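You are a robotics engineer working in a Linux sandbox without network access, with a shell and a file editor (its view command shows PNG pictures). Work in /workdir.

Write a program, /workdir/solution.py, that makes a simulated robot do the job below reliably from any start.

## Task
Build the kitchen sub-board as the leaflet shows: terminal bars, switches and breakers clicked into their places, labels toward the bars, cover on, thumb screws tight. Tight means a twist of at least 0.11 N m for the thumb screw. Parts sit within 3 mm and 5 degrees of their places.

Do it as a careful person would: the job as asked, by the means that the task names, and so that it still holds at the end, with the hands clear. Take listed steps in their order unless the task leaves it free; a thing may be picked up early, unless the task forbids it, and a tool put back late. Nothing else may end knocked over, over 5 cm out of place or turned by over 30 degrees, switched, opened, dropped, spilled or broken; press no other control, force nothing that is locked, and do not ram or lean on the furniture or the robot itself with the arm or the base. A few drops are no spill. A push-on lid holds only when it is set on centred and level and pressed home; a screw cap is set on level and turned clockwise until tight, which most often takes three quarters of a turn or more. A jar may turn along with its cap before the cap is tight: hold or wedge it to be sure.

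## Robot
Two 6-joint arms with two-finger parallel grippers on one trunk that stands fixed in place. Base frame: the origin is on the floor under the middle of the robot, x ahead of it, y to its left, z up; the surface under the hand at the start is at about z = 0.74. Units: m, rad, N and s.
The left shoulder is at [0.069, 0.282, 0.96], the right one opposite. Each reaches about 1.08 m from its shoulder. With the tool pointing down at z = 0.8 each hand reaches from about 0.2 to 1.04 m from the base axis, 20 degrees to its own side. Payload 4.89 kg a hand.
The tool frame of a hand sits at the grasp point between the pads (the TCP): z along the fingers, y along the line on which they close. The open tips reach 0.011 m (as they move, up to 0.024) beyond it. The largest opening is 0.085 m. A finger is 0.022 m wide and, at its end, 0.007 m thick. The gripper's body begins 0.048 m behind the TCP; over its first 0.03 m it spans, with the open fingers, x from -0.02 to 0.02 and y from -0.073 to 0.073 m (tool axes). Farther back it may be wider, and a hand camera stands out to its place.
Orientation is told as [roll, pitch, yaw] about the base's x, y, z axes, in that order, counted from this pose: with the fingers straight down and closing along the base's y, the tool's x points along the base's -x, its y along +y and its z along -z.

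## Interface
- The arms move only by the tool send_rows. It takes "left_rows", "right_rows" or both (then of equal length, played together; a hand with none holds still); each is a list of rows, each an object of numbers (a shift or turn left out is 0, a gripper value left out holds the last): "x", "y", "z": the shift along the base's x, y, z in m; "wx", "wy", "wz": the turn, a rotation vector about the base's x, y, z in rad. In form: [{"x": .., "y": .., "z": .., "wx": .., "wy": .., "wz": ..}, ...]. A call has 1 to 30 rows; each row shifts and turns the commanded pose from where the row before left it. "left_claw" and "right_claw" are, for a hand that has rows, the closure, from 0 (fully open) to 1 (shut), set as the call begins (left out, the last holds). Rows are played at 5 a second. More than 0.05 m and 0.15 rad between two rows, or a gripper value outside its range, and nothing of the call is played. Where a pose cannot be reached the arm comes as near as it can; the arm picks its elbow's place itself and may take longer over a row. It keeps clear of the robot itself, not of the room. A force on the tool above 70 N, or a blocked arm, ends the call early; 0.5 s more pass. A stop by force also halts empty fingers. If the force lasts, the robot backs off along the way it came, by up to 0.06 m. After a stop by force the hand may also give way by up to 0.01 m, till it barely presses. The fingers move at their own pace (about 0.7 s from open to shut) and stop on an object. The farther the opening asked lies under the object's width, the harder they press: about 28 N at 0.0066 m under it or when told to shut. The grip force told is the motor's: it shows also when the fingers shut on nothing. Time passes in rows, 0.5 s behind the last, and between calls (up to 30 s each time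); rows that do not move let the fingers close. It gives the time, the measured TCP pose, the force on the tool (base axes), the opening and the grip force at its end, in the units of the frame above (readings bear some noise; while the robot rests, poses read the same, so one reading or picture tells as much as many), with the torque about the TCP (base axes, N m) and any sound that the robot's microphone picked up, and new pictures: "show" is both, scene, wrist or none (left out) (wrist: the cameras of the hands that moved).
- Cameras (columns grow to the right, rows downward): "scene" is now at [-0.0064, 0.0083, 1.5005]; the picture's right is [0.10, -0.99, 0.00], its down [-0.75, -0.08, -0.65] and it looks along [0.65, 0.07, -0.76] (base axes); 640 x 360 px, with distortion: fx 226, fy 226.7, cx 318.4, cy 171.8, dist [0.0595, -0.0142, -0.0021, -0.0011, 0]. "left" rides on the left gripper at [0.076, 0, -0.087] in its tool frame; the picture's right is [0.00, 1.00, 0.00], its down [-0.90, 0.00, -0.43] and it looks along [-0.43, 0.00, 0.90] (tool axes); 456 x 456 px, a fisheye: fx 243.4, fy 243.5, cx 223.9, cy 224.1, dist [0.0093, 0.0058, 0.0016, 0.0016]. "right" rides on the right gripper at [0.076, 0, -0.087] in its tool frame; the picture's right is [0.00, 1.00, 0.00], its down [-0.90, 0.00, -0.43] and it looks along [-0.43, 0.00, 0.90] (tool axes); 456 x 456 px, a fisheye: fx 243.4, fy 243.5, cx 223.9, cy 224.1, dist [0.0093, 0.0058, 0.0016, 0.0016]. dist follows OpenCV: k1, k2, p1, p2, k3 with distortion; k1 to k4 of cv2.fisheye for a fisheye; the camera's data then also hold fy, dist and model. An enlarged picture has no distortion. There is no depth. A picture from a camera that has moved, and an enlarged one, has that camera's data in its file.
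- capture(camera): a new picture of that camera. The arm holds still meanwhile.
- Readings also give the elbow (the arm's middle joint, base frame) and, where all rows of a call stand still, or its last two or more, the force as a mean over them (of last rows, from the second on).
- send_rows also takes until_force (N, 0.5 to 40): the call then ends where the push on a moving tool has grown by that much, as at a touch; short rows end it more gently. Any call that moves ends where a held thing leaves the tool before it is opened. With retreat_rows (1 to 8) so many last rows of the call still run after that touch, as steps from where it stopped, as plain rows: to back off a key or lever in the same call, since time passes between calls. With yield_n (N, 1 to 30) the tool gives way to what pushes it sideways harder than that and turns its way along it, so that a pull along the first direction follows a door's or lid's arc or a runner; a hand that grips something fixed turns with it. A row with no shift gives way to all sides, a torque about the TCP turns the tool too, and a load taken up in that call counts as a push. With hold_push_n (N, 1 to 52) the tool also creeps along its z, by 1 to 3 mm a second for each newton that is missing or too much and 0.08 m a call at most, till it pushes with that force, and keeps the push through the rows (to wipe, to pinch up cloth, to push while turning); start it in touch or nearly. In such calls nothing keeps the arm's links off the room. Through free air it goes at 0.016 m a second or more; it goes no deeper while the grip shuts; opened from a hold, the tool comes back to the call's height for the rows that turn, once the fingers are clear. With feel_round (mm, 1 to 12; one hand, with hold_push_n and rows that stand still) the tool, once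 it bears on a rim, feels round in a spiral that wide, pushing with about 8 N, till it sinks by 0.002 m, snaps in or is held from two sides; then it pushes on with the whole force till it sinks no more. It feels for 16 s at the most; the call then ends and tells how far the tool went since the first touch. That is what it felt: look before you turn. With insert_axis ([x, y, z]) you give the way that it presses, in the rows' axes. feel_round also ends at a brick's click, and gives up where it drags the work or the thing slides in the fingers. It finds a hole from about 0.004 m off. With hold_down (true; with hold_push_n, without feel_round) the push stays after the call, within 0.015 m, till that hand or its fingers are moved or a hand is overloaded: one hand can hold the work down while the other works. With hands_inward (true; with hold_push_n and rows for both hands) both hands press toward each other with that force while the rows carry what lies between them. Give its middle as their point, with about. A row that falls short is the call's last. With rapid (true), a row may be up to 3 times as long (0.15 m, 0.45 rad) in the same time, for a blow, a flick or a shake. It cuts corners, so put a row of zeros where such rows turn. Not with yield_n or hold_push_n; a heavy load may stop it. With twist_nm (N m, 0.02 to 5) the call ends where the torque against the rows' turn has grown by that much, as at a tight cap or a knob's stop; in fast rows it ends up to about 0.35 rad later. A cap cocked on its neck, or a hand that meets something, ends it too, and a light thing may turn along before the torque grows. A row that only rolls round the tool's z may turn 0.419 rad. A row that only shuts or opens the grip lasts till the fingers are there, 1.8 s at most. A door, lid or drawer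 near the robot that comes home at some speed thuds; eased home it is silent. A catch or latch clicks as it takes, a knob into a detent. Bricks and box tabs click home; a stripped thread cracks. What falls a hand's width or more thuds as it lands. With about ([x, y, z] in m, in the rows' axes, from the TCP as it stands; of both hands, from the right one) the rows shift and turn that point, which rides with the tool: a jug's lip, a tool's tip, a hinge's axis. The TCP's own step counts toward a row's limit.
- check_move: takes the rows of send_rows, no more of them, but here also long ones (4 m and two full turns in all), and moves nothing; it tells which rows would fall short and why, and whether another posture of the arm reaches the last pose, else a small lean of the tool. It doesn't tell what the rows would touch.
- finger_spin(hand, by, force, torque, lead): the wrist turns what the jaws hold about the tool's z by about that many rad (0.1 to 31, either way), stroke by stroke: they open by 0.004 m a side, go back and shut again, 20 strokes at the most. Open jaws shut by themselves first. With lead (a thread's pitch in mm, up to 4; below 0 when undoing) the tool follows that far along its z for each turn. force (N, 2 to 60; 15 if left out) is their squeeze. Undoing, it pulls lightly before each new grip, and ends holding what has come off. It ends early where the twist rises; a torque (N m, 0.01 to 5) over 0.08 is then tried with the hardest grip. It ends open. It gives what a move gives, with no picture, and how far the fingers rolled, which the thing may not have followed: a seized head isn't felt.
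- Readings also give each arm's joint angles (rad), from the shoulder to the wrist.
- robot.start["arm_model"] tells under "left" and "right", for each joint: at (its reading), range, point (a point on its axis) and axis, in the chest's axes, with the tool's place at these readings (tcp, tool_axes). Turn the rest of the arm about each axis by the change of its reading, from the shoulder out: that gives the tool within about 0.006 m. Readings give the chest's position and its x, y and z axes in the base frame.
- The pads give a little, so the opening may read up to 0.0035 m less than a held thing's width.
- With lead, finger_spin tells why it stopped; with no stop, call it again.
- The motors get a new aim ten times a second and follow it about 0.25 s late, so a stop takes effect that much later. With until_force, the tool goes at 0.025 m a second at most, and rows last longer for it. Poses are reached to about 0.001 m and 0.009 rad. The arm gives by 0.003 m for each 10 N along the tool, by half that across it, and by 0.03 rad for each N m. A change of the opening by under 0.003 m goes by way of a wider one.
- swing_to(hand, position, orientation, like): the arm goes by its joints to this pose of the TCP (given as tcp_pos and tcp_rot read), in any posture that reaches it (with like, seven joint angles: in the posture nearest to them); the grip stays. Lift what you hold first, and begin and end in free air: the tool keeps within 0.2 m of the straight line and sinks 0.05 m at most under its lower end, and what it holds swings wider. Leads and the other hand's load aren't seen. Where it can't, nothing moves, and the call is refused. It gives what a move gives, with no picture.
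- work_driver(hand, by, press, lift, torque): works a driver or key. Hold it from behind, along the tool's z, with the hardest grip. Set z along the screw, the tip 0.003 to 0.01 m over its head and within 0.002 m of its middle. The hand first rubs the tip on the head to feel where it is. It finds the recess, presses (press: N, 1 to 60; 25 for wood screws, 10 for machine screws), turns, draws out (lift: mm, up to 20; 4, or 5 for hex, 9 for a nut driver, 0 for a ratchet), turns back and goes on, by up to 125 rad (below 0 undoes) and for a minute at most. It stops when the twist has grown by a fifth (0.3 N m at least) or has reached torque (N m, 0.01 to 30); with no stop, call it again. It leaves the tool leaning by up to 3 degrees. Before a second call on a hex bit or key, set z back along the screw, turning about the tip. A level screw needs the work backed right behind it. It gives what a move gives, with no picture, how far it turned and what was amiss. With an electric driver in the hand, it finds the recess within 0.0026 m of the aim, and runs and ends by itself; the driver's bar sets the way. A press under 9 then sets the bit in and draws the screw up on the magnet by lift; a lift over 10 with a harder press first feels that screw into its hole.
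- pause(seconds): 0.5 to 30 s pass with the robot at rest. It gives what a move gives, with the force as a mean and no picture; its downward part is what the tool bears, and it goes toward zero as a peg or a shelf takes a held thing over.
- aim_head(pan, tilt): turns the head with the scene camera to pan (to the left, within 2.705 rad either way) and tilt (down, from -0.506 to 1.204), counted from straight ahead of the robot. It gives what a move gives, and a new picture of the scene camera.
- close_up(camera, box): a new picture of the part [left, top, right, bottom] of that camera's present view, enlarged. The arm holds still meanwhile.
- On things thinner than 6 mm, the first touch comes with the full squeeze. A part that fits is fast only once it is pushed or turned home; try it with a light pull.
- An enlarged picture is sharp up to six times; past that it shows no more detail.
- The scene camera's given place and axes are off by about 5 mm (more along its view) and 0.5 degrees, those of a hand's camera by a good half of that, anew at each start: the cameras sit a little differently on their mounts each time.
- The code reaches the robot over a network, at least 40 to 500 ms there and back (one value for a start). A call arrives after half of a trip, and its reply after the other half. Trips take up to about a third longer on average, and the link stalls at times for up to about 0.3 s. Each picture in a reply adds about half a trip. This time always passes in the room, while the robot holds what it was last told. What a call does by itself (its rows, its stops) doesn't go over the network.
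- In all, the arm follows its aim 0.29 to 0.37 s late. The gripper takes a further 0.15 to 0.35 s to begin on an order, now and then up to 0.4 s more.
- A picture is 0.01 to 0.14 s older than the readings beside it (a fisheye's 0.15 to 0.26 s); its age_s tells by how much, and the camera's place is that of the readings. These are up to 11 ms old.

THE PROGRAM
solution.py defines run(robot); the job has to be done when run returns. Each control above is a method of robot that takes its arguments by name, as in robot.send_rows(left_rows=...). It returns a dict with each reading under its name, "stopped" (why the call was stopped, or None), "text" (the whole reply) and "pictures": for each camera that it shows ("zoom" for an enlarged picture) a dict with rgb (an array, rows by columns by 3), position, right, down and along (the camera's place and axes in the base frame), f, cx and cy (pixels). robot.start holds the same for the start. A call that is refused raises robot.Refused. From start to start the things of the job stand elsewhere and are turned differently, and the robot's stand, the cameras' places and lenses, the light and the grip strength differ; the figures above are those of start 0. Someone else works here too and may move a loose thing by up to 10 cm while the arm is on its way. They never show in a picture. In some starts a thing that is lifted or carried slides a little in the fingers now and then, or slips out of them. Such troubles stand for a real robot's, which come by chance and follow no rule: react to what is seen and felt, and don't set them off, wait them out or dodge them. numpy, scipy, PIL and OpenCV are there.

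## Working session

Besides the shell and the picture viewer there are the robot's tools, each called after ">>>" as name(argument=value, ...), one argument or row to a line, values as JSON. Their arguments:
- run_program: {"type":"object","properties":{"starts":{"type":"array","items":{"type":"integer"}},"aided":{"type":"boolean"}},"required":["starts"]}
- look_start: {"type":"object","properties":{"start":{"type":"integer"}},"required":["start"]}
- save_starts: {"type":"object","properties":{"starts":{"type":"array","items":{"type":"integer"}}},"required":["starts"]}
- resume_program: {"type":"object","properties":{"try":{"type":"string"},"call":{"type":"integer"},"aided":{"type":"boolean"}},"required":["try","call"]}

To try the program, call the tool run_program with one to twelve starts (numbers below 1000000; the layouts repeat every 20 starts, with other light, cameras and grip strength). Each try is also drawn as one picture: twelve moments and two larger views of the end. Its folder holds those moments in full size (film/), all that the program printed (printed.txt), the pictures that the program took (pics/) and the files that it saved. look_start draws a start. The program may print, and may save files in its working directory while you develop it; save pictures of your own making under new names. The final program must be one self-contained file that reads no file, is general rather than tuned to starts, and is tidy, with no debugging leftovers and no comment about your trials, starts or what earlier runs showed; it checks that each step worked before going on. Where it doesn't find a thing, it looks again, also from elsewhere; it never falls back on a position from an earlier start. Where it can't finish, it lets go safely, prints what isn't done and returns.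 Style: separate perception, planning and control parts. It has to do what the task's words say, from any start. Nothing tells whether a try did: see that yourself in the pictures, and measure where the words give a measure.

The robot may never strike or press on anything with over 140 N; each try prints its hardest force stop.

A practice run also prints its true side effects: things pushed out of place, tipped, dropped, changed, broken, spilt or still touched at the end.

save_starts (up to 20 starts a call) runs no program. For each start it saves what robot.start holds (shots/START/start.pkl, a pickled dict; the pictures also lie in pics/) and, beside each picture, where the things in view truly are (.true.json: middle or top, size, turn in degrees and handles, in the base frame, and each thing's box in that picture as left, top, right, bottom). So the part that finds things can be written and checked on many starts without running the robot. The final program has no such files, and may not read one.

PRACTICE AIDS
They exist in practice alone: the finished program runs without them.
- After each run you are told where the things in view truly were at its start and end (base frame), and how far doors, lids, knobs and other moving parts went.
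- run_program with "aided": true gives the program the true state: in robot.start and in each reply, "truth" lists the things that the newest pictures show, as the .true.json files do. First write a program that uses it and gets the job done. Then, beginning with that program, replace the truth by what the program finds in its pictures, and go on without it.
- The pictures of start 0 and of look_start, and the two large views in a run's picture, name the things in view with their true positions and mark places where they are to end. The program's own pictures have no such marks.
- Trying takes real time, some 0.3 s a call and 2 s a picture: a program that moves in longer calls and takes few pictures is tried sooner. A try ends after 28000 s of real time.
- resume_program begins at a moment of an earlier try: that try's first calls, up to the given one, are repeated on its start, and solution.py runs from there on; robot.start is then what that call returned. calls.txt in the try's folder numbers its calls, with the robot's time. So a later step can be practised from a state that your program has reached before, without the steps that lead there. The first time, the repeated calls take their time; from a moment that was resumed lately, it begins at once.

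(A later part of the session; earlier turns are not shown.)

```bash
cd /workdir && cat src/a_geometry.py src/b_models.py
```

```text
"""Builds the kitchen sub-board: terminal bars, switches, breakers, cover and thumb screws.

The file has five parts: geometry, models of the things, perception, planning and control.
The job at its end joins them. Poses are 4 x 4 matrices, lengths are in metres unless a
table says millimetres.
"""
import itertools
from dataclasses import dataclass, field
from functools import cached_property, lru_cache

import cv2
import numpy as np
from scipy import ndimage, optimize
from scipy.spatial.transform import Rotation

# ======================================================================================
# Geometry
# ======================================================================================

MM = 1e-3
X, Y, Z = np.eye(3)


def frame(axes=None, origin=(0, 0, 0)):
    pose = np.eye(4)
    if axes is not None:
        pose[:3, :3] = axes
    pose[:3, 3] = origin
    return pose


def shift(x=0.0, y=0.0, z=0.0):
    return frame(origin=(x, y, z))


def turn(vector):
    return frame(Rotation.from_rotvec(vector).as_matrix())


def inv(pose):
    return frame(pose[:3, :3].T, -pose[:3, :3].T @ pose[:3, 3])


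def apply(pose, points):
    return np.asarray(points) @ pose[:3, :3].T + pose[:3, 3]


def unit(vectors):
    return vectors / (np.linalg.norm(vectors, axis=-1, keepdims=True) + 1e-12)


def nudge(pose, step):
    """The pose shifted by step[:3] and turned about its own origin by step[3:], in outer axes."""
    return frame(turn(step[3:])[:3, :3] @ pose[:3, :3], pose[:3, 3] + step[:3])


def step_between(start, end):
    """The step for which nudge(start, step) is end."""
    spin = Rotation.from_matrix(end[:3, :3] @ start[:3, :3].T).as_rotvec()
    return np.r_[end[:3, 3] - start[:3, 3], spin]


def apart(one, other):
    """Distance and angle between two poses."""
    step = step_between(one, other)
    return np.linalg.norm(step[:3]), np.linalg.norm(step[3:])


def swing(start, end):
    """The least turn that takes one direction to another."""
    axis = np.cross(start, end)
    if np.linalg.norm(axis) < 1e-9:
        axis = np.cross(start, Y if abs(start[1]) < 0.9 else X)
    return turn(unit(axis) * angle_between(start, end))


def angle_between(one, other):
    return np.arctan2(np.linalg.norm(np.cross(one, other)), np.dot(one, other))


def line(start, end, length=0.045, angle=0.14):
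    """Poses on the straight way from start (left out) to end, no farther apart than given."""
    step = step_between(start, end)
    count = int(max(np.linalg.norm(step[:3]) / length, np.linalg.norm(step[3:]) / angle)) + 1
    return [nudge(start, step * k / count) for k in range(1, count + 1)]


@dataclass
class Solids:
    """Boxes in any attitude, each with the margin that is to stay free around it."""
    poses: np.ndarray
    half: np.ndarray
    margin: np.ndarray

    @staticmethod
    def joined(many):
        return Solids(*(np.concatenate([getattr(s, key) for s in many]) for key in ("poses", "half", "margin")))

    def at(self, poses):
        """A copy of the boxes at each of the poses."""
        poses = np.reshape(poses, (-1, 1, 4, 4))
        return Solids((poses @ self.poses).reshape(-1, 4, 4), np.tile(self.half, (len(poses), 1)),
                      np.tile(self.margin, len(poses)))

    def slack(self, other, enough=0.01):
        """The least room that is left between the two sets beyond their margins, up to enough."""
        reach, other_reach = (np.einsum("nij,nj->ni", np.abs(s.poses[:, :3, :3]), s.half) + s.margin[:, None]
                              for s in (self, other))
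        offset = self.poses[:, None, :3, 3] - other.poses[:, :3, 3]
        i, j = np.nonzero((np.abs(offset) - reach[:, None] - other_reach).max(2) < enough)
        mine, theirs = self.poses[i, :3, :3], other.poses[j, :3, :3]
        a, b = mine.transpose(0, 2, 1), theirs.transpose(0, 2, 1)
        ways = unit(np.concatenate([a, b, np.cross(a[:, :, None], b[:, None]).reshape(-1, 9, 3)], 1))
        gaps = (np.abs(ways @ offset[i, j, :, None]) - np.abs(ways @ mine) @ self.half[i, :, None]
                - np.abs(ways @ theirs) @ other.half[j, :, None])[..., 0]
        gaps = np.where(np.linalg.norm(ways, axis=2) > 0.99, gaps, -np.inf).max(1)
        return (gaps - self.margin[i] - other.margin[j]).min(initial=enough)


class Shape:
    """A rigid thing made of blocks (x0, x1, y0, y1, z0, z1, colour) and upright rods
    (x, y, radius, z0, z1, colour), given in millimetres. Its edges are sampled at spacing."""

    def __init__(self, blocks=(), rods=(), spacing=2.0):
        self.pieces = list(blocks), list(rods)
        self.colours = np.array([p[-1] for p in (*blocks, *rods)] + ["nothing"])
        self.spacing = spacing * MM
        self.blocks = np.sort(np.array([b[:6] for b in blocks], float).reshape(-1, 3, 2)) * MM
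        self.rods = np.array([r[:5] for r in rods], float).reshape(-1, 5) * MM
        around_rods = [[(x - r, x + r), (y - r, y + r), (z0, z1)] for x, y, r, z0, z1 in self.rods]
        self.spans = np.r_[self.blocks, np.reshape(around_rods, (-1, 3, 2))]
        self.corners = np.array([corner for span in self.spans for corner in itertools.product(*span)])
        self.middle = (self.corners.min(0) + self.corners.max(0)) / 2
        self.radius = np.linalg.norm(self.corners - self.middle, axis=1).max()

    def with_parts(self, parts):
        """This shape with further (shape, pose) joined to it, none of them turned."""
        blocks, rods = map(list, self.pieces)
        for shape, pose in parts:
            x, y, z = pose[:3, 3] / MM
            blocks += [(*np.add(b[:6], (x, x, y, y, z, z)), b[6]) for b in shape.pieces[0]]
            rods += [(*np.add(r[:5], (x, y, 0, z, z)), r[5]) for r in shape.pieces[1]]
        return Shape(blocks, rods, self.spacing / MM)

    def solids(self, margin=0.0):
        poses = np.array([shift(*span.mean(1)) for span in self.spans])
        return Solids(poses, np.diff(self.spans)[..., 0] / 2, np.broadcast_to(margin, len(poses)))

    def cast(self, eye, rays):
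        """For each ray: how far it runs, which piece it meets (-1: none) and on which side."""
        rate = 1 / np.where(np.abs(rays) < 1e-12, 1e-12, rays)
        entry = np.zeros((len(rays), len(self.blocks)))
        leave, side = entry + np.inf, entry.astype(int) - 1
        for axis in range(3):
            one, two = (rate[:, axis, None] * (self.blocks[:, axis, k] - eye[axis]) for k in (0, 1))
            near = np.minimum(one, two)
            side[near > entry] = axis
            entry, leave = np.maximum(entry, near), np.minimum(leave, np.maximum(one, two))
        depth = np.where((entry < leave) & (side >= 0), entry, np.inf)
        if len(self.rods):
            off = eye[:2] - self.rods[:, :2]
            a = (rays[:, :2] ** 2).sum(1)[:, None] + 1e-15
            b = rays[:, :2] @ off.T
            square = b * b - a * ((off ** 2).sum(1) - self.rods[:, 2] ** 2)
            root = np.sqrt(np.maximum(square, 0))
            one, two = ((self.rods[:, k] - eye[2]) * rate[:, 2:] for k in (3, 4))
            cap, wall = np.minimum(one, two), (-b - root) / a
            entry = np.maximum(cap, wall)
            met = (square > 0) & (entry > 0) & (entry < np.minimum((root - b) / a, np.maximum(one, two)))
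            depth = np.c_[depth, np.where(met, entry, np.inf)]
            side = np.c_[side, np.where(cap > wall, 2, 3)]
        piece, ray = depth.argmin(1), np.arange(len(rays))
        depth = depth[ray, piece]
        return depth, np.where(np.isfinite(depth), piece, -1), side[ray, piece]

    def _stations(self, start, end):
        count = int((end - start) / self.spacing)
        return start + (np.arange(count) + 0.5) / max(count, 1) * (end - start)

    @cached_property
    def _fixed_edges(self):
        rows = []
        for span, axis in itertools.product(self.blocks, range(3)):
            along, one, two = np.roll(span, -axis, 0)
            for point in itertools.product(self._stations(*along), one, two):
                rows.append([*np.roll(point, axis), *np.eye(3)[axis]])
        for x, y, radius, *ends in self.rods:
            count = max(12, int(2 * np.pi * radius / self.spacing))
            for z, angle in itertools.product(ends, np.arange(count) * 2 * np.pi / count):
                cos, sin = np.cos(angle), np.sin(angle)
                rows.append([x + radius * cos, y + radius * sin, z, -sin, cos, 0])
        return np.array(rows)

    def edges(self, eye):
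        """Points on all edges and on the rods' outlines as seen from eye, and their directions."""
        rows = []
        for x, y, radius, z0, z1 in self.rods:
            facing = np.arctan2(eye[1] - y, eye[0] - x)
            spread = np.arccos(min(1.0, radius / (np.hypot(eye[0] - x, eye[1] - y) + 1e-9)))
            for angle, z in itertools.product((facing - spread, facing + spread), self._stations(z0, z1)):
                rows.append([x + radius * np.cos(angle), y + radius * np.sin(angle), z, *Z])
        rows = np.r_[self._fixed_edges, np.reshape(rows, (-1, 6))]
        return rows[:, :3], rows[:, 3:]
# ======================================================================================
# Models of the things and of the hand (millimetres, z up from a thing's underside)
# ======================================================================================

RAIL_Y, BARS_Y, POST_X = -14, 55, 96
FLOOR_Z, POST_Z = 24, 71
COVER_Z, COVER_TOP = 35, 39
SHANK = 14
SCREW_HEAD = 18.6 * MM


@dataclass(eq=False)
class Thing:
    """Something on the table. Its pose is None while it is not known."""
    name: str
    shape: Shape
    colour: str                 # by which it is looked for
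    ups: tuple = (Z,)           # own directions that point up in its usual resting poses
    symmetry: int = 1           # turns about z in which it looks the same
    margin: float = 0.0         # room to be kept around it
    pose: np.ndarray = None

    @property
    def spins(self):
        """The turns after which it looks the same."""
        return [turn(Z * 2 * np.pi * k / self.symmetry) for k in range(self.symmetry)]

    @property
    def middle(self):
        return apply(self.pose, self.shape.middle)


@dataclass(eq=False)
class Part(Thing):
    """A thing that is to be fitted to the back box."""
    seat: np.ndarray = None     # its place in the box's frame
    lead_in: tuple = (0, 0, 0)  # from the seat to where the last push begins
    push: float = 0.0           # the force that takes it home
    pull: float = 0.0           # the pull that it must bear once it has clicked in
    lean: float = 0.55          # how far the hand may lean while fitting it
    pinches: tuple = ()         # (axis, block, cost): blocks that the pads may pinch along an axis
    rests: tuple = (Z,)         # own directions that may point up when it is set down, best first


def mirrored(blocks, axis):
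    """The blocks and their mirror images across the plane x = 0 or y = 0."""
    signs = [-1 if k // 2 == axis else 1 for k in range(6)]
    return [*blocks, *((*np.multiply(b[:6], signs), b[6]) for b in blocks)]


def walls(x, y, thickness, z0, z1, colour):
    """Four walls, standing inside the rectangle with these half sides."""
    return (mirrored([(x - thickness, x, -y, y, z0, z1, colour)], 0)
            + mirrored([(thickness - x, x - thickness, y - thickness, y, z0, z1, colour)], 1))


def back_box():
    blocks = [(-130, 130, -95, 95, 0, 18, "board"), (-110, 110, -80, 80, 18, FLOOR_Z, "grey"),
              (-84, 84, RAIL_Y - 17.5, RAIL_Y + 17.5, FLOOR_Z, 30.4, "steel"),
              *walls(112, 82, 2.7, 18, 42, "grey")]
    for x, side in itertools.product(range(-72, 73, 18), (-1, 1)):
        blocks.append((x - 1.4, x + 1.4, RAIL_Y + 20 * side, RAIL_Y + 40 * side, FLOOR_Z, 30, "grey"))
    for x, colour in ((-42, "blue"), (42, "green")):
        for end in (-1, 1):
            blocks.append((x + 30.6 * end, x + 33.5 * end, BARS_Y - 10.5, BARS_Y + 10.5, FLOOR_Z, 31, colour))
            blocks += [(x + 14 * end, x + 30.6 * end, BARS_Y + 7.6 * side, BARS_Y + 10.5 * side, FLOOR_Z, 31, colour)
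                       for side in (-1, 1)]
    rods = [(x, RAIL_Y, radius, bottom, POST_Z + lift, colour) for x in (-POST_X, POST_X)
            for radius, bottom, lift, colour in ((7, FLOOR_Z, 0, "grey"), (4.5, 70, 0.05, "brass"),
                                                 (2.6, 70, 0.1, "dark"))]
    return Thing("back box", Shape(blocks, rods, spacing=3), "grey")


def switch(name, colour, x, half):
    """A main switch or trip switch (two ways wide) or a breaker (one way wide)."""
    poles = (-9, 9) if half > 9 else (0,)
    body = (-half, half, -41, 41, 8, 45, "white")
    nose = (-half, half, -22.4, 22.4, 45, 69, colour)
    label = half - (1.8 if half > 9 else 0.8)
    blocks = [body, nose, (2.1 - half, half - 2.1, -13.8, -7, 69, 76, "dark"),
              (-label, label, 6.3, 21.2, 68, 69.1, "label"),
              *mirrored([(pole - 6.2, pole + 6.2, 18.3, 40, 0, 8, "white") for pole in poles], 1)]
    if colour == "slate":
        blocks.append((4, 13, -2, 4, 69, 71, "yellow"))
    rods = [(pole, y, 3.5, 44, 45.1, "steel") for pole in poles for y in (-32, 32)]
    return Part(name, Shape(blocks, rods), colour, ups=(Z, X, -X), seat=shift(x * MM, RAIL_Y * MM, FLOOR_Z * MM),
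                lead_in=(2.5 * MM, 0, 10 * MM), push=22, pull=5,
                pinches=((1, nose, 0), (0, (*body[:5], nose[5]), 1)), rests=(Z, X, -X))


def terminal_bar(colour, x):
    body = (-30, 30, -7, 7, 0, 18.2, colour)
    shape = Shape([body, (-27, 27, -3.9, 3.9, 18.2, 24.2, "brass")],
                  [(8.62 * (k - 2.5), 0, 2.75, 24.2, 25.6, "steel") for k in range(6)], spacing=1.5)
    return Part(f"{colour} terminal bar", shape, colour, ups=(Z, Y), symmetry=2,
                seat=shift(x * MM, BARS_Y * MM, FLOOR_Z * MM), lead_in=(0, 0, 11 * MM), push=12, pull=3,
                pinches=((1, body, 0), (0, body, 0.6)), rests=(Z, Y, -Y))


def cover():
    strip = (-72, 72, 31.2, 44.2, COVER_TOP, 55, "label")
    plate = (COVER_TOP - 3, COVER_TOP, "white")
    blocks = [strip, (-73, 73, -86, -37.5, *plate), (-73, 73, 9.5, 86, *plate),
              *mirrored([(73, 116, -86, 86, *plate)], 0), *walls(116, 86, 2.8, 0, plate[0], "white")]
    rods = [(x, RAIL_Y, 3.4, plate[0], COVER_TOP + 0.1, "dark") for x in (-POST_X, POST_X)]
    return Part("cover", Shape(blocks, rods, spacing=3), "white", seat=shift(z=COVER_Z * MM),
                lead_in=(0, 0, 32 * MM), push=8, lean=0.3, pinches=((1, strip, 0),))


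def thumb_screw(name, x):
    shape = Shape(rods=[(0, 0, 2.5, 0, SHANK, "steel"), (0, 0, 9.3, SHANK, 27, "dark"), (0, 0, 8.3, 27, 28, "dark")],
                  spacing=1.0)
    return Part(name, shape, "dark", ups=(Z, X, -Z), symmetry=12, seat=shift(x * MM, RAIL_Y * MM, (POST_Z - 6) * MM),
                lead_in=(0, 0, 13 * MM), push=4, lean=1.0, pinches=((1, (-6, 6, -9.5, 9.5, SHANK, 28), 0),),
                rests=(X, -X))


def parts_board(name):
    return Thing(name, Shape([(-125, 125, -150, 150, 0, 9, "board")], spacing=5), "board", symmetry=2, margin=1 * MM)


def screw_block():
    """The wooden block on one of the parts boards, in that board's frame."""
    return Thing("block", Shape([(-112, -6, 73, 104, 9, 27, "block")]), "block", margin=1 * MM)


def leaflet_stand(name):
    """A leaning sheet, in steps, on a base plate with two gussets behind it."""
    blocks = [(-210, 210, -96.5, 96.5, 0, 3, "paper")]
    for step in range(15):
        z0, z1 = 265 * step / 15, 265 * (step + 1) / 15
        blocks.append((-210, 210, 0.51 * z0 - 96.5, 0.51 * z1 - 96.5, z0, z1, "paper"))
    for z in range(0, 180, 30):
        blocks += mirrored([(125, 127, 0.51 * z - 90, 80 - 0.47 * z, z, z + 30, "paper")], 0)
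    return Thing(name, Shape(blocks, spacing=8), "paper", margin=5 * MM)


def leaflet_parts():
    """The parts in the order of the leaflet's steps."""
    return [terminal_bar("blue", -42), terminal_bar("green", 42),
            switch("main switch", "red", -54, 17.5), switch("trip switch", "slate", -18, 17.5),
            switch("hob breaker", "purple", 9, 8.5), switch("oven breaker", "orange", 27, 8.5),
            switch("socket breaker", "teal", 45, 8.5), switch("light breaker", "yellow", 63, 8.5),
            cover(), thumb_screw("first thumb screw", -POST_X), thumb_screw("second thumb screw", POST_X)]


WIDEST = 0.085
PAD_WIDTH, PAD_LENGTH = 0.022, 0.0375


def fingertip(opening):
    """How far the fingertips reach beyond the TCP."""
    return float(np.interp(opening, (0.02, 0.045, 0.06, WIDEST), (0.024, 0.022, 0.019, 0.011)))


@lru_cache(maxsize=None)
def _hand_shape(opening_mm):
    pad, tip = opening_mm / 2, fingertip(opening_mm * MM) / MM
    finger = [(-11, 11, pad, pad + 7, tip - 37.5, tip, "finger"),
              (-8, 8, pad + 7, pad + 13.5, tip - 40, tip - 5.5, "finger"),
              (-14, 14, pad, pad + 31, tip - 58, tip - 38, "link"),
              (-19.5, 19.5, min(pad, 20), max(pad + 31, 68), -92, tip - 58, "link")]
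    body = [(-20, 20, -40, 40, -100, -46, "body"), (-38, 38, -38, 38, -190, -94, "body"),
            (-55, -29, -17, 17, -135, -77, "body"), (63, 100, -17, 17, -114, -76, "body"),
            (38, 75, -12, 12, -128, -98, "body")]
    return Shape(mirrored(finger, 1) + body)


def hand_shape(opening):
    """The gripper with its camera, in the tool's frame."""
    return _hand_shape(round(opening / MM * 2) / 2)
```

```bash
cd /workdir && cat src/c_perception.py
```

```text
# ======================================================================================
# Perception
# ======================================================================================

# Each colour's usual tints, as mean and spread of the three values that tints() gives.
PALETTE = (
    ("block", (0.014, 0.018, 0.16), (0.008, 0.014, 0.13)),
    ("block", (0.033, 0.066, -0.41), (0.011, 0.021, 0.21)),
    ("blue", (-0.113, -0.405, -0.32), (0.010, 0.026, 0.25)),
    ("blue", (-0.093, -0.345, -0.49), (0.013, 0.031, 0.22)),
    ("board", (0.001, 0.039, 0.13), (0.008, 0.014, 0.14)),
    ("board", (0.010, 0.056, -0.10), (0.008, 0.014, 0.19)),
    ("brass", (-0.024, 0.003, -0.51), (0.040, 0.112, 0.21)),
    ("brass", (-0.012, -0.039, -0.14), (0.014, 0.046, 0.20)),
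    ("dark", (-0.016, -0.081, -0.92), (0.021, 0.042, 0.22)),
    ("dark", (-0.042, -0.141, -0.77), (0.011, 0.020, 0.18)),
    ("green", (-0.206, -0.054, -0.44), (0.027, 0.024, 0.19)),
    ("green", (-0.203, 0.025, -0.83), (0.040, 0.024, 0.15)),
    ("grey", (-0.051, -0.154, 0.15), (0.008, 0.014, 0.22)),
    ("grey", (-0.042, -0.132, -0.13), (0.009, 0.019, 0.24)),
    ("label", (-0.002, -0.086, 0.21), (0.065, 0.081, 0.19)),
    ("label", (-0.042, -0.132, 0.33), (0.008, 0.013, 0.19)),
    ("orange", (0.164, 0.192, -0.33), (0.018, 0.033, 0.24)),
    ("orange", (0.197, 0.256, -0.49), (0.015, 0.036, 0.20)),
    ("paper", (-0.043, -0.129, 0.50), (0.008, 0.013, 0.15)),
    ("paper", (-0.034, -0.105, 0.26), (0.009, 0.017, 0.18)),
    ("paper", (-0.015, -0.058, -0.03), (0.019, 0.035, 0.23)),
    ("purple", (0.042, -0.317, -0.21), (0.013, 0.022, 0.20)),
    ("purple", (0.038, -0.238, -0.51), (0.014, 0.025, 0.20)),
    ("red", (0.304, 0.106, -0.48), (0.045, 0.029, 0.18)),
    ("red", (0.396, 0.168, -0.65), (0.042, 0.030, 0.18)),
    ("slate", (-0.039, -0.121, -0.47), (0.009, 0.022, 0.20)),
    ("slate", (-0.053, -0.162, -0.26), (0.008, 0.015, 0.24)),
    ("steel", (-0.051, -0.150, 0.05), (0.009, 0.018, 0.16)),
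    ("steel", (-0.032, -0.101, -0.09), (0.012, 0.029, 0.18)),
    ("table", (0.002, 0.005, -0.12), (0.008, 0.013, 0.16)),
    ("table", (-0.005, -0.009, 0.06), (0.008, 0.013, 0.12)),
    ("teal", (-0.241, -0.270, -0.32), (0.025, 0.020, 0.16)),
    ("teal", (-0.186, -0.190, -0.45), (0.023, 0.037, 0.17)),
    ("white", (-0.026, -0.078, -0.09), (0.009, 0.024, 0.20)),
    ("white", (-0.044, -0.135, 0.43), (0.008, 0.015, 0.19)),
    ("yellow", (0.007, 0.237, -0.11), (0.011, 0.046, 0.15)),
    ("yellow", (0.027, 0.291, -0.36), (0.014, 0.034, 0.14)),
    ("table", (0.010, 0.020, -0.60), (0.015, 0.030, 0.30)),
    ("other", (0.000, -0.100, 0.00), (0.300, 0.300, 1.00)),
)
COLOURS = sorted({row[0] for row in PALETTE})
PIXEL_OFFSET = (-0.15, -0.47)   # of an enlarged picture's middle from the stated one


def tints(rgb, table):
    """Redness, yellowness and log brightness of colours, taken relative to the table's colour."""
    red, green, blue = np.moveaxis((rgb + 4) / (table + 4), -1, 0)
    total = red + green + blue
    return np.stack([(red - green) / total, (red + green - 2 * blue) / (2 * total), np.log(total / 3)], -1)


def doubt(shifts, turns, axes=np.eye(3)):
    """A pose's uncertainty as a matrix, from its spreads in mm and rad along and about the axes."""
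    return np.kron(np.eye(2), axes) * np.r_[np.broadcast_to(shifts, 3) * MM, np.broadcast_to(turns, 3)]


def moved(shape, pose, steps):
    """The pose after each step; steps turn the shape about its middle."""
    steps = np.reshape(steps, (-1, 6))
    poses = np.tile(np.eye(4), (len(steps), 1, 1))
    poses[:, :3, :3] = Rotation.from_rotvec(steps[:, 3:]).as_matrix() @ pose[:3, :3]
    poses[:, :3, 3] = apply(pose, shape.middle) + steps[:, :3] - poses[:, :3, :3] @ shape.middle
    return poses


def resting(shape, up, yaw, place):
    """The pose in which the shape stands with its direction up on top, its middle over the place."""
    pose = turn(Z * yaw) @ swing(up, Z)
    lowest = apply(pose, shape.corners)[:, 2].min()
    return shift(*(place - np.r_[apply(pose, shape.middle)[:2], lowest])) @ pose


@dataclass
class Camera:
    """What has been learnt of a camera: its true pose in its stated one, and the table's colour in it."""
    correction: np.ndarray = field(default_factory=frame)
    table: np.ndarray = None

    def balance(self, views, table_z):
        x, y = np.mgrid[0.3:0.85:0.005, -0.6:0.5:0.005]
        points = np.c_[x.ravel(), y.ravel(), np.full(x.size, table_z)]
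        samples = np.concatenate([sample(v.rgb, v.project(points)[v.holds(points)]) for v in views])
        self.table = np.median(samples, 0)
        for width in (0.05, 0.03, 0.02):
            self.table = np.median(samples[np.hypot(*tints(samples, self.table)[:, :2].T) < width], 0)


def sample(image, pixels):
    """The image's values at the pixels, interpolated."""
    rows = np.moveaxis(pixels[..., ::-1], -1, 0)
    return np.stack([ndimage.map_coordinates(layer, rows, order=1, mode="nearest")
                     for layer in np.moveaxis(image, 2, 0)], -1)


def stated_pose(picture):
    return frame(np.column_stack([picture[k] for k in ("right", "down", "along")]), picture["position"])


class View:
    """An enlarged picture. robot_parts are the (shape, pose) of the robot that may show in it."""

    def __init__(self, picture, camera, robot_parts=()):
        self.rgb = np.asarray(picture["rgb"], np.float32)
        self.camera, self.robot_parts = camera, list(robot_parts)
        self.stated, self.f = stated_pose(picture), picture["f"]
        self.centre = np.array([picture["cx"], picture["cy"]]) + PIXEL_OFFSET
        self.size = np.array(self.rgb.shape[1::-1])

    @property
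    def pose(self):
        return self.stated @ self.camera.correction

    def pixels(self, local):
        return self.centre + self.f * local[..., :2] / np.maximum(local[..., 2:], 1e-3)

    def project(self, points):
        return self.pixels(apply(inv(self.pose), points))

    def holds(self, points, border=3):
        pixels = self.project(points)
        return ((pixels > border) & (pixels < self.size - 1 - border)).all(-1)

    def distance(self, points):
        return np.linalg.norm(points - self.pose[:3, 3], axis=-1)

    def cast(self, shape, pose, pixels):
        """Shape.cast through the pixels, and the rays' start and directions in the shape's frame."""
        local = inv(pose) @ self.pose
        rays = unit(np.c_[(pixels - self.centre) / self.f, np.ones(len(pixels))]) @ local[:3, :3].T
        return (*shape.cast(local[:3, 3], rays), local[:3, 3], rays)

    @cached_property
    def likeness(self):
        """For each colour a half-size map, from 0 to 1, of how well it explains the picture."""
        values = tints(cv2.pyrDown(self.rgb), self.camera.table).astype(np.float32)
        maps = np.zeros((len(COLOURS), *values.shape[:2]), np.float32)
        for colour, mean, spread in PALETTE:
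            squares = (((values - np.float32(mean)) / np.float32(spread)) ** 2).sum(2)
            maps[COLOURS.index(colour)] += (1 + squares / 6) ** -4.5 / np.prod(spread)
        maps[COLOURS.index("table")] *= 3
        return (maps / maps.max(0)) ** 0.5

    def like(self, colours, pixels):
        """The likeness of the pixels to the colours (indices into COLOURS)."""
        column, row = np.moveaxis(np.clip(pixels / 2 + 0.5, 0, (self.size - 1) // 2).astype(int), -1, 0)
        return self.likeness[colours, row, column]

    @cached_property
    def slopes(self):
        """The colour gradients along columns and rows, in units of the picture's usual gradient."""
        smooth = cv2.GaussianBlur(self.rgb, (0, 0), 0.9)
        slopes = np.dstack([cv2.Sobel(smooth, cv2.CV_32F, *order) for order in ((1, 0), (0, 1))])
        return slopes / max(np.median(np.linalg.norm(slopes, axis=2)), 1e-3)


class Sight:
    """A view, with the depth of what is known to stand in it."""
    CELL = 4

    def __init__(self, view, things):
        self.view = view
        grid = np.dstack(np.meshgrid(*(np.arange(0, n + self.CELL, self.CELL) for n in view.size)))
        depth = np.full(grid.shape[:2], np.inf)
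        for shape, pose in view.robot_parts + [(thing.shape, thing.pose) for thing in things]:
            corners = view.project(apply(pose, shape.corners))
            inside = ((grid >= corners.min(0)) & (grid <= corners.max(0))).all(2)
            if inside.any():
                depth[inside] = np.minimum(depth[inside], view.cast(shape, pose, grid[inside])[0])
        self.depth = ndimage.minimum_filter(depth, 3)

    def clear_beyond(self, points):
        """The points' pixels, and how far the sight is clear beyond each; far below 0 outside the picture."""
        local = apply(inv(self.view.pose), points)
        pixels = self.view.pixels(local)
        inside = np.clip(pixels, 3, self.view.size - 4)
        cells = (inside / self.CELL + 0.5).astype(int)
        near = np.linalg.norm(local, axis=-1) * (1 - 2 * self.CELL / self.view.f) - 2 * MM
        return pixels, np.where((inside == pixels).all(-1), self.depth[cells[..., 1], cells[..., 0]] - near, -1)

    def shows(self, points):
        return self.clear_beyond(points)[1] > 0


class Patches:
    """Points on the side of a shape that faces a sight, with their colours. Those of the rim around
    the shape count against it."""

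    def __init__(self, sight, shape, pose, count):
        self.sight, view = sight, sight.view
        corners = view.project(apply(pose, shape.corners))
        low, high = np.clip([corners.min(0), corners.max(0)], -0.4 * view.size, 1.4 * view.size)
        step = max(np.sqrt(np.prod(high - low) / count), (high - low).max() / 60, 1.0)
        rim = max(0.11 * np.sqrt(np.prod(high - low)), 2.1 * step)
        grid = np.dstack(np.meshgrid(*(np.arange(a - rim, b + rim, step) for a, b in zip(low, high))))
        depth, piece, _, eye, rays = view.cast(shape, pose, grid.reshape(-1, 2))
        gap, nearest = ndimage.distance_transform_edt((piece < 0).reshape(grid.shape[:2]), return_indices=True)
        nearest = np.ravel_multi_index(nearest.reshape(2, -1), gap.shape, mode="clip")
        keep = (gap.ravel() < rim / step) & (piece[nearest] >= 0)
        names, colours = np.unique(shape.colours[piece[nearest[keep]]], return_inverse=True)
        on_shape = piece[keep] >= 0
        areas = np.bincount(colours[on_shape], minlength=len(names)) + 4.0
        self.points = eye + rays[keep] * depth[nearest[keep], None]
        self.colours = np.array([COLOURS.index(name) for name in names], int)[colours]
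        self.weights = np.where(on_shape, 1, -0.6) / np.sqrt(areas[colours])
        self.gains = np.maximum(self.weights, 0)

    def read(self, poses):
        """For each pose and point: whether it shows, and how like its colour the picture is there."""
        pixels, clear = self.sight.clear_beyond(self.points @ poses[:, :3, :3].transpose(0, 2, 1) + poses[:, None, :3, 3])
        return clear > 0, self.sight.view.like(self.colours, pixels)


def colour_scorer(sights, shape, pose, count):
    """A function that tells how much the colours speak for poses near this one; hidden parts say nothing."""
    patches = [Patches(sight, shape, pose, count) for sight in sights]
    most = sum(p.gains.sum() for p in patches) + 1.0

    def scores(poses):
        readings = [(p.weights, *p.read(poses)) for p in patches]
        return sum((shown * (like - 0.4)) @ weights for weights, shown, like in readings) / most

    return scores


def colour_match(sights, shape, pose):
    """How well the colours that show agree, 1 at best, and how much of the shape the best sight shows."""
    agreed, seen, shares = 0.0, 1.0, [0.0]
    for patches in (Patches(sight, shape, pose, 1000) for sight in sights):
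        shown, like = (values[0] for values in patches.read(pose[None]))
        agreed, seen = agreed + (shown * like) @ patches.weights, seen + shown @ patches.gains
        shares.append(shown @ patches.gains / (patches.gains.sum() + 1e-9))
    return agreed / seen, max(shares)


def fit_colours(sights, shape, pose, spread):
    """The pose near this one at which the colours agree best."""
    random = np.random.default_rng(0)
    for _ in range(2):
        scorer = colour_scorer(sights, shape, pose, 600)
        mean, width = np.zeros(6), np.ones(6)
        for _ in range(5):
            draws = mean + width * random.normal(size=(100, 6))
            scores = scorer(moved(shape, pose, draws @ spread.T)) - 0.002 * (draws ** 2).sum(1)
            best = draws[np.argsort(scores)[-14:]]
            mean, width = best.mean(0), 0.35 * width + 0.75 * best.std(0)
        pose, spread = moved(shape, pose, spread @ mean)[0], spread * 0.5
    return pose


class Outline:
    """The edges that a sight shows of a shape, and the picture's edges that belong to them."""

    def __init__(self, sight, shape, pose):
        self.view = view = sight.view
        points, along = shape.edges(apply(inv(pose), view.pose[:3, 3]))
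        shown = sight.shows(apply(pose, points))
        self.points, self.along = points[shown], along[shown]
        pixels, normals, grain = self._drawn(pose)
        one, two = (view.cast(shape, pose, pixels + side * normals)[:3] for side in (-1, 1))
        distance, slack = view.distance(apply(pose, self.points)), 5 * grain + 0.3 * MM
        nearest = np.minimum(one[0], two[0])
        contrast = shape.colours[one[1]] != shape.colours[two[1]]
        crease = (one[2] != two[2]) | (np.maximum(one[0], two[0]) > nearest + 2 * slack)
        keep = (np.abs(nearest - distance) < slack) & (contrast | crease)
        self.points, self.along, self.plain = self.points[keep], self.along[keep], contrast[keep]

    def _drawn(self, pose):
        """The points' pixels, the edges' normals in the picture, and a pixel's size at each point."""
        local = inv(self.view.pose) @ pose
        points = apply(local, self.points)
        pixels = self.view.pixels(points)
        ahead = unit(self.view.pixels(apply(local, self.points + self.along * 1e-5)) - pixels)
        return pixels, ahead[:, ::-1] * (1, -1), points[:, 2] / self.view.f

    def match(self, pose, reach):
        """Finds each point's edge along its normal, within reach mm or, at least, that many pixels."""
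        pixels, self.normals, grain = self._drawn(pose)
        self.scale = np.maximum(MM / grain, 1.5)
        span = np.linspace(-1, 1, 21)
        offsets = span * (reach * self.scale + 1)[:, None]
        slopes = sample(self.view.slopes, pixels[:, None] + offsets[..., None] * self.normals[:, None])
        across = slopes[..., :3] * self.normals[:, None, :1] + slopes[..., 3:] * self.normals[:, None, 1:]
        strength = np.linalg.norm(across, axis=2)
        before, at, after = strength[:, :-2], strength[:, 1:-1], strength[:, 2:]
        merit = ((at > before) & (at >= after)) * np.sqrt(at) * np.exp(-1.5 * span[1:-1] ** 2)
        best = np.arange(len(pixels)), merit.argmax(1)
        peak = 0.5 * (after - before)[best] / np.maximum((2 * at - before - after)[best], 1e-6)
        offset = offsets[:, 1:-1][best] + np.clip(peak, -0.5, 0.5) * (offsets[:, 1] - offsets[:, 0])
        self.found = pixels + offset[:, None] * self.normals
        self.trust = np.clip((at[best] * (merit[best] > 0) - 1) / 2, 0, 1)

    def misses(self, pose):
        """How far each point lies from its edge, in mm or, where pixels are coarse, in 1.5 pixels."""
        return ((self.view.project(apply(pose, self.points)) - self.found) * self.normals).sum(1) / self.scale

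    def rates(self, pose, middle):
        """The change of the misses with a step of the shape about its middle, and with one of the camera."""
        points = apply(pose, self.points)
        local = apply(inv(self.view.pose), points)
        pull = np.c_[self.normals, -(self.normals * local[:, :2]).sum(1) / local[:, 2]]
        pull *= (self.view.f / local[:, 2] / self.scale)[:, None]
        outer = pull @ self.view.pose[:3, :3].T
        return np.c_[outer, np.cross(points - middle, outer), -pull, -np.cross(local, pull)]


@dataclass
class Fit:
    pose: np.ndarray = None
    edges: float = 0.0      # the share of the plain edges that were found where the pose puts them
    colours: float = 0.0
    seen: float = 0.0

    @property
    def merit(self):
        return (self.edges + self.colours) / 2

    @property
    def weight(self):
        """The merit, less for what is mostly hidden."""
        return self.merit * min(1.0, 0.55 + 0.6 * self.seen)


def fit_edges(sights, shape, pose, spread, reach=2.0, camera=None):
    """Draws the shape's edges onto the pictures' edges, from a pose that is known to within spread.
    If a camera is given, its correction is fitted too."""
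    unknowns = 12 if camera else 6
    firmness = np.diag(np.r_[np.zeros(6), [(3 * MM) ** -2] * 3, [0.006 ** -2] * 3])[:unknowns, :unknowns]
    firmness[:6, :6] = np.linalg.inv(spread @ spread.T)
    total = np.zeros(unknowns)
    for stage, width in enumerate(np.geomspace(reach, 0.7, 5)):
        if stage % 2 == 0:
            outlines = [Outline(sight, shape, pose) for sight in sights]
        for outline in outlines:
            outline.match(pose, width)
        trust = np.concatenate([o.trust for o in outlines])
        for _ in range(3):
            misses = np.concatenate([o.misses(pose) for o in outlines])
            rates = np.concatenate([o.rates(pose, apply(pose, shape.middle)) for o in outlines])[:, :unknowns]
            weighted = rates.T * (trust / (1 + (misses / (0.3 * width)) ** 2) ** 2 / 0.6 ** 2)
            step = -np.linalg.solve(weighted @ rates + firmness, weighted @ misses + firmness @ total)
            total += step
            pose = moved(shape, pose, step[:6])[0]
            if camera:
                camera.correction = camera.correction @ nudge(frame(), step[6:])
    plain = np.concatenate([o.plain for o in outlines])
    met = (trust * (np.abs(misses) < 0.5))[plain]
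    return Fit(pose, met.sum() / (len(met) + 5), *colour_match(sights, shape, pose))


def fit_mount(camera, shape, pose, sightings):
    """Sets the camera's correction, and returns the shape's level pose, that best explain the (view, pose)
    at which the shape was seen in each view by itself."""
    targets = [(view, view.project(apply(seen, shape.corners))) for view, seen in sightings]
    sizes = np.array([0.02, 0.02, 5 * MM, 1e-4, 1e-4, 0.1, *[3 * MM] * 3, *[0.006] * 3])

    def misses(unknowns):
        camera.correction = nudge(frame(), (unknowns * sizes)[6:])
        corners = apply(nudge(pose, (unknowns * sizes)[:6]), shape.corners)
        return np.concatenate([unknowns, *((view.project(corners) - seen).ravel() / 3 for view, seen in targets)])

    best = optimize.least_squares(misses, np.zeros(12), loss="soft_l1").x
    misses(best)
    return nudge(pose, (best * sizes)[:6])
```

```bash
cd /workdir && cat src/d_scene.py
```

```text
SURE_FIT, GOOD_FIT, FAIR_FIT, POOR_FIT = 0.68, 0.56, 0.45, 0.3
WORK_AREA, CELL = np.array([(0.26, -0.72), (1.2, 0.85)]), 5 * MM
ODD_UPS = tuple(unit(np.array(up, float)) for up in itertools.product((-1, 0, 1), repeat=3)
                if 0 < np.abs(up).sum() < 3)


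def table_grid(area):
    return np.dstack(np.meshgrid(*(np.arange(*span, CELL) for span in area.T), indexing="ij"))


def top_view(sights, colour, grid, z, clearance=0.0):
    """How much of the colour shows over each point of the grid, where the sight is clear beyond it."""
    like, seen = np.zeros((2, *grid.shape[:2]))
    for sight in sights:
        pixels, clear = sight.clear_beyond(np.dstack([grid, np.full(grid.shape[:2], z)]))
        like += (clear > clearance) * sight.view.like(COLOURS.index(colour), pixels) ** 2
        seen += clear > clearance
    return like / (seen + 0.5)


def colour_spots(sights, thing, grid, table_z, unexplained):
    """The few places where a patch of the thing's colour and size shows, best first."""
    size = thing.shape.radius / CELL
    evidence = 0
    for height in np.array([0.2, 0.5, 0.9]) * thing.shape.corners[:, 2].max() + 5 * MM:
        like = top_view(sights, thing.colour, grid, table_z + height, 0.09 * unexplained)
        here, about = (ndimage.gaussian_filter(like, width * size, mode="constant") for width in (0.45, 1.4))
        evidence = np.maximum(evidence, here ** 2 / (here + 4 * about + 1e-6))
    peaks = (evidence == ndimage.maximum_filter(evidence, int(size) + 3)) & (evidence > 0.08 * evidence.max())
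    return grid[peaks][np.argsort(-evidence[peaks])][:5]


def rough_poses(sights, thing, place, ups):
    """The resting poses around a place whose colours agree best, best first."""
    shape = thing.shape
    span = np.linspace(-0.45, 0.45, 11) * shape.radius
    steps = np.array([(x, y, 0, 0, 0, 0) for x in span for y in span])
    guesses = []
    for up in ups:
        turns = np.pi * 2 / (thing.symmetry if abs(up[2]) > 0.99 else 1)
        for yaw in np.arange(0, turns, np.pi / 15):
            pose = resting(shape, up, yaw, place)
            poses = moved(shape, pose, steps)
            scores = colour_scorer(sights, shape, pose, 200)(poses)
            guesses.append((scores.max(), poses[scores.argmax()]))
    chosen = []
    for _, pose in sorted(guesses, key=lambda guess: -guess[0]):
        if len(chosen) < 4 and all(apart(pose, other)[1] > 0.5 for other in chosen):
            chosen.append(pose)
    return chosen


def refine(sights, shape, pose, spread, rough=False):
    """Fits colours and then edges, from a pose that may be some way off. A rough fit is judged by its colours."""
    pose = fit_colours(sights, shape, pose, spread)
    fit = fit_edges(sights, shape, pose, spread, reach=max(2.5, 0.06 * shape.radius / MM))
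    return Fit(fit.pose, fit.colours, fit.colours, fit.seen) if rough else fit


def free_doubt(thing):
    """How far a thing may lie from the nearest of the poses that a search tries."""
    size = thing.shape.radius / MM
    if not isinstance(thing, Part):
        return doubt((0.08 * size, 0.08 * size, 2), (0.004, 0.004, 0.08))
    tilt = min(0.15, 7 / size)
    return doubt((0.08 * size + 1, 0.08 * size + 1, 4), (tilt, tilt, 0.1))


def follow_up(sights, shape, pose, small, large):
    """Fits a pose that is most likely right to within small, but may be off by large."""
    fit = fit_edges(sights, shape, pose, small, reach=1.5)
    for factor in (0.5, 1.5):
        if fit.merit < SURE_FIT:
            fit = max(fit, refine(sights, shape, pose, factor * large), key=lambda fit: fit.merit)
    return fit


def levelled(pose, table_z):
    """The pose set flat on the table."""
    return shift(*pose[:2, 3], table_z) @ turn(Z * np.arctan2(pose[1, 0], pose[0, 0]))


def squared(hold, planned):
    """A part's pose in the tool once the pads have centred it and turned its faces parallel to them."""
    middle = apply(inv(planned), 0.015 * Z)
    pose = swing(hold[:3, :3] @ planned[1, :3], Y) @ frame(hold[:3, :3])
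    return shift(*(apply(hold, middle) * (1, 0, 1) - apply(pose, middle))) @ pose


class Scene:
    """What is known of the table top."""

    def __init__(self):
        self.table_z, self.area = 0.74, WORK_AREA.copy()
        self.box = back_box()
        self.parts = leaflet_parts()
        self.stands = [leaflet_stand("leaflet stand"), leaflet_stand("other stand")]
        self.boards = [parts_board("first board"), parts_board("second board")]
        self.block = screw_block()
        self.fitted = []

    @property
    def loose(self):
        return [part for part in self.parts if part not in self.fitted]

    def known(self, *but):
        things = [self.box, *self.stands, *self.boards, self.block, *self.loose]
        return [thing for thing in things if thing.pose is not None and thing not in but]

    def join(self, part):
        """From now on the part counts as a piece of the box."""
        self.fitted.append(part)
        self.box.shape = self.box.shape.with_parts([(part.shape, part.seat)])
        if part.shape.radius > 0.8 * self.box.shape.radius:
            self.box.colour = part.colour

    def sights(self, views, thing):
        return [Sight(view, self.known(thing, *self.boards, self.block)) for view in views]

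    def obstacles(self, *but):
        table = Solids(shift(0.8, 0, self.table_z - 0.05)[None], np.array([[0.6, 1.5, 0.05]]), np.zeros(1))
        return Solids.joined([table] + [t.shape.solids(t.margin).at(t.pose) for t in self.known(*but)])

    def has_room(self, thing, pose):
        """Whether the thing can be there: on the table, and not inside anything that is known."""
        middle = apply(pose, thing.shape.middle)
        if (middle[:2] != np.clip(middle[:2], *self.area)).any() or middle[2] < self.table_z:
            return False
        twins = [other for other in self.known(thing) if other.colour == thing.colour]
        if any(np.linalg.norm(twin.middle - middle) < 0.7 * thing.shape.radius for twin in twins):
            return False
        others = [t.shape.solids().at(t.pose) for t in self.known(thing, *self.boards)]
        return not others or thing.shape.solids().at(pose).slack(Solids.joined(others)) > -9.5 * MM

    def measure_table(self, views):
        """Narrows the work area sideways to where the wooden table is."""
        grid, sights = table_grid(WORK_AREA), [Sight(view, []) for view in views]
        wood = np.maximum(*(top_view(sights, colour, grid, self.table_z) for colour in ("table", "board")))
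        strips = ndimage.label(wood[grid[:, 0, 0] > 0.45].mean(0) > 0.08)[0]
        widest = np.bincount(strips, strips > 0).argmax()
        self.area[:, 1] = grid[0, strips == widest, 1][[0, -1]]

    def best_fit_at(self, thing, sights, spot, thorough=False, rough=False):
        """The best fit of the thing around a spot on the table. A thorough one also tries odd attitudes
        and places on top of other things; a rough one goes by colours alone."""
        above = np.r_[spot, self.table_z + thing.shape.middle[2]]
        near = [sight for sight in sights if sight.view.holds(above, -0.5 * thing.shape.radius / MM)]
        near.sort(key=lambda sight: sight.view.distance(above) / sight.view.f)
        odd, best = thorough and isinstance(thing, Part), Fit()
        for height in (0.005, 0.03) if odd else (0.005 * isinstance(thing, Part),):
            place = np.r_[spot, self.table_z + height]
            for pose in rough_poses(near[:4], thing, place, ODD_UPS if odd else thing.ups) if near else ():
                fit = refine(near, thing.shape, pose, free_doubt(thing) * (2 if odd else 1), rough)
                if fit.weight > best.weight and self.has_room(thing, fit.pose):
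                    best = fit
        return best

    def candidates(self, thing, views, thorough=False, rough=False):
        """Fits of the thing at the places where its colour shows, best first."""
        sights, fits = self.sights(views, thing), []
        for spot in colour_spots(sights, thing, table_grid(self.area), self.table_z, not thorough):
            fits.append(self.best_fit_at(thing, sights, spot, thorough, rough))
            if fits[-1].weight > SURE_FIT:
                break
        return sorted((fit for fit in fits if fit.weight > POOR_FIT), key=lambda fit: -fit.weight)

    def search(self, thing, views, rough=False):
        """Notes the pose of the best candidate, or None."""
        best = (self.candidates(thing, views, rough=rough) or [Fit()])[0]
        thing.pose = best.pose
        return best

    def search_block(self, views):
        """Notes on which corner of which board the block sits, if that shows."""
        sights = self.sights(views, self.block)
        fits = [fit_edges(sights, self.block.shape, board.pose @ spin, doubt(1, 0.005))
                for board in self.boards if board.pose is not None for spin in board.spins]
        best = max(fits, key=lambda fit: fit.edges, default=Fit())
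        self.block.pose = best.pose if best.edges > POOR_FIT else None
        return best

    def track(self, thing, views, least=FAIR_FIT):
        """Brings the pose of a thing that should be about where it was up to date. Tells whether it is there."""
        sights = self.sights([view for view in views if view.holds(thing.middle, -100)], thing)
        if not sights:
            return False
        if thing is self.box:
            pose, small = levelled(thing.pose, self.table_z), doubt((1.5, 1.5, 0.8), (0.002, 0.002, 0.01))
            large = doubt((6, 6, 0.8), (0.002, 0.002, 0.05))
        else:
            pose, small, large = thing.pose, doubt(1, 0.02), free_doubt(thing)
        fit = follow_up(sights, thing.shape, pose, small, large)
        if fit.merit > least:
            thing.pose = fit.pose
        return fit.merit > least

    def track_held(self, part, view, tool):
        """The same for a part between the pads, where it can only slide and turn in their plane."""
        small = doubt((1, 0.5, 1), (0.008, 0.02, 0.008), tool[:3, :3])
        large = doubt((5, 0.5, 5), (0.02, 0.12, 0.01), tool[:3, :3])
        fit = follow_up([Sight(view, [])], part.shape, part.pose, small, large)
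        if fit.merit > FAIR_FIT:
            part.pose = fit.pose
        return fit.merit > FAIR_FIT

    def calibrate(self, camera, views):
        """Fits the camera's correction, the box's pose and the table's height to views of the box."""
        box, before = self.box, camera.correction
        sights = self.sights(views, box)
        fits = [follow_up([sight], box.shape, box.pose, doubt(4, 0.01), doubt((9, 9, 5), (0.01, 0.01, 0.03)))
                for sight in sights]
        sightings = [(view, fit.pose) for view, fit in zip(views, fits) if fit.merit > GOOD_FIT]
        if len(sightings) < 4:
            return False
        fit = Fit(fit_mount(camera, box.shape, box.pose, sightings))
        for reach in (2.5, 1.5):
            fit = fit_edges(sights, box.shape, levelled(fit.pose, fit.pose[2, 3]),
                            doubt(3, (0.0003, 0.0003, 0.02)), reach, camera)
        if fit.merit < GOOD_FIT:
            camera.correction = before
            return False
        box.pose, self.table_z = fit.pose, fit.pose[2, 3]
        return True

    def seat_of(self, part, pose):
        """Of the part's seats, which differ by turns after which it looks the same, the nearest to the pose."""
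        return min((part.seat @ spin for spin in part.spins), key=lambda seat: apart(self.box.pose @ seat, pose)[1])

    def is_seated(self, part, above=3 * MM):
        """Whether the part, as last seen, is in its seat or no more than so far above it."""
        seat = self.box.pose @ self.seat_of(part, part.pose)
        x, y, z = part.middle - apply(seat, part.shape.middle)
        angle = angle_between(seat[:3, 2], part.pose[:3, 2]) if part.symmetry > 2 else apart(seat, part.pose)[1]
        return np.hypot(x, y) < 3 * MM and -4 * MM < z < above and angle * part.shape.radius < 4 * MM
```

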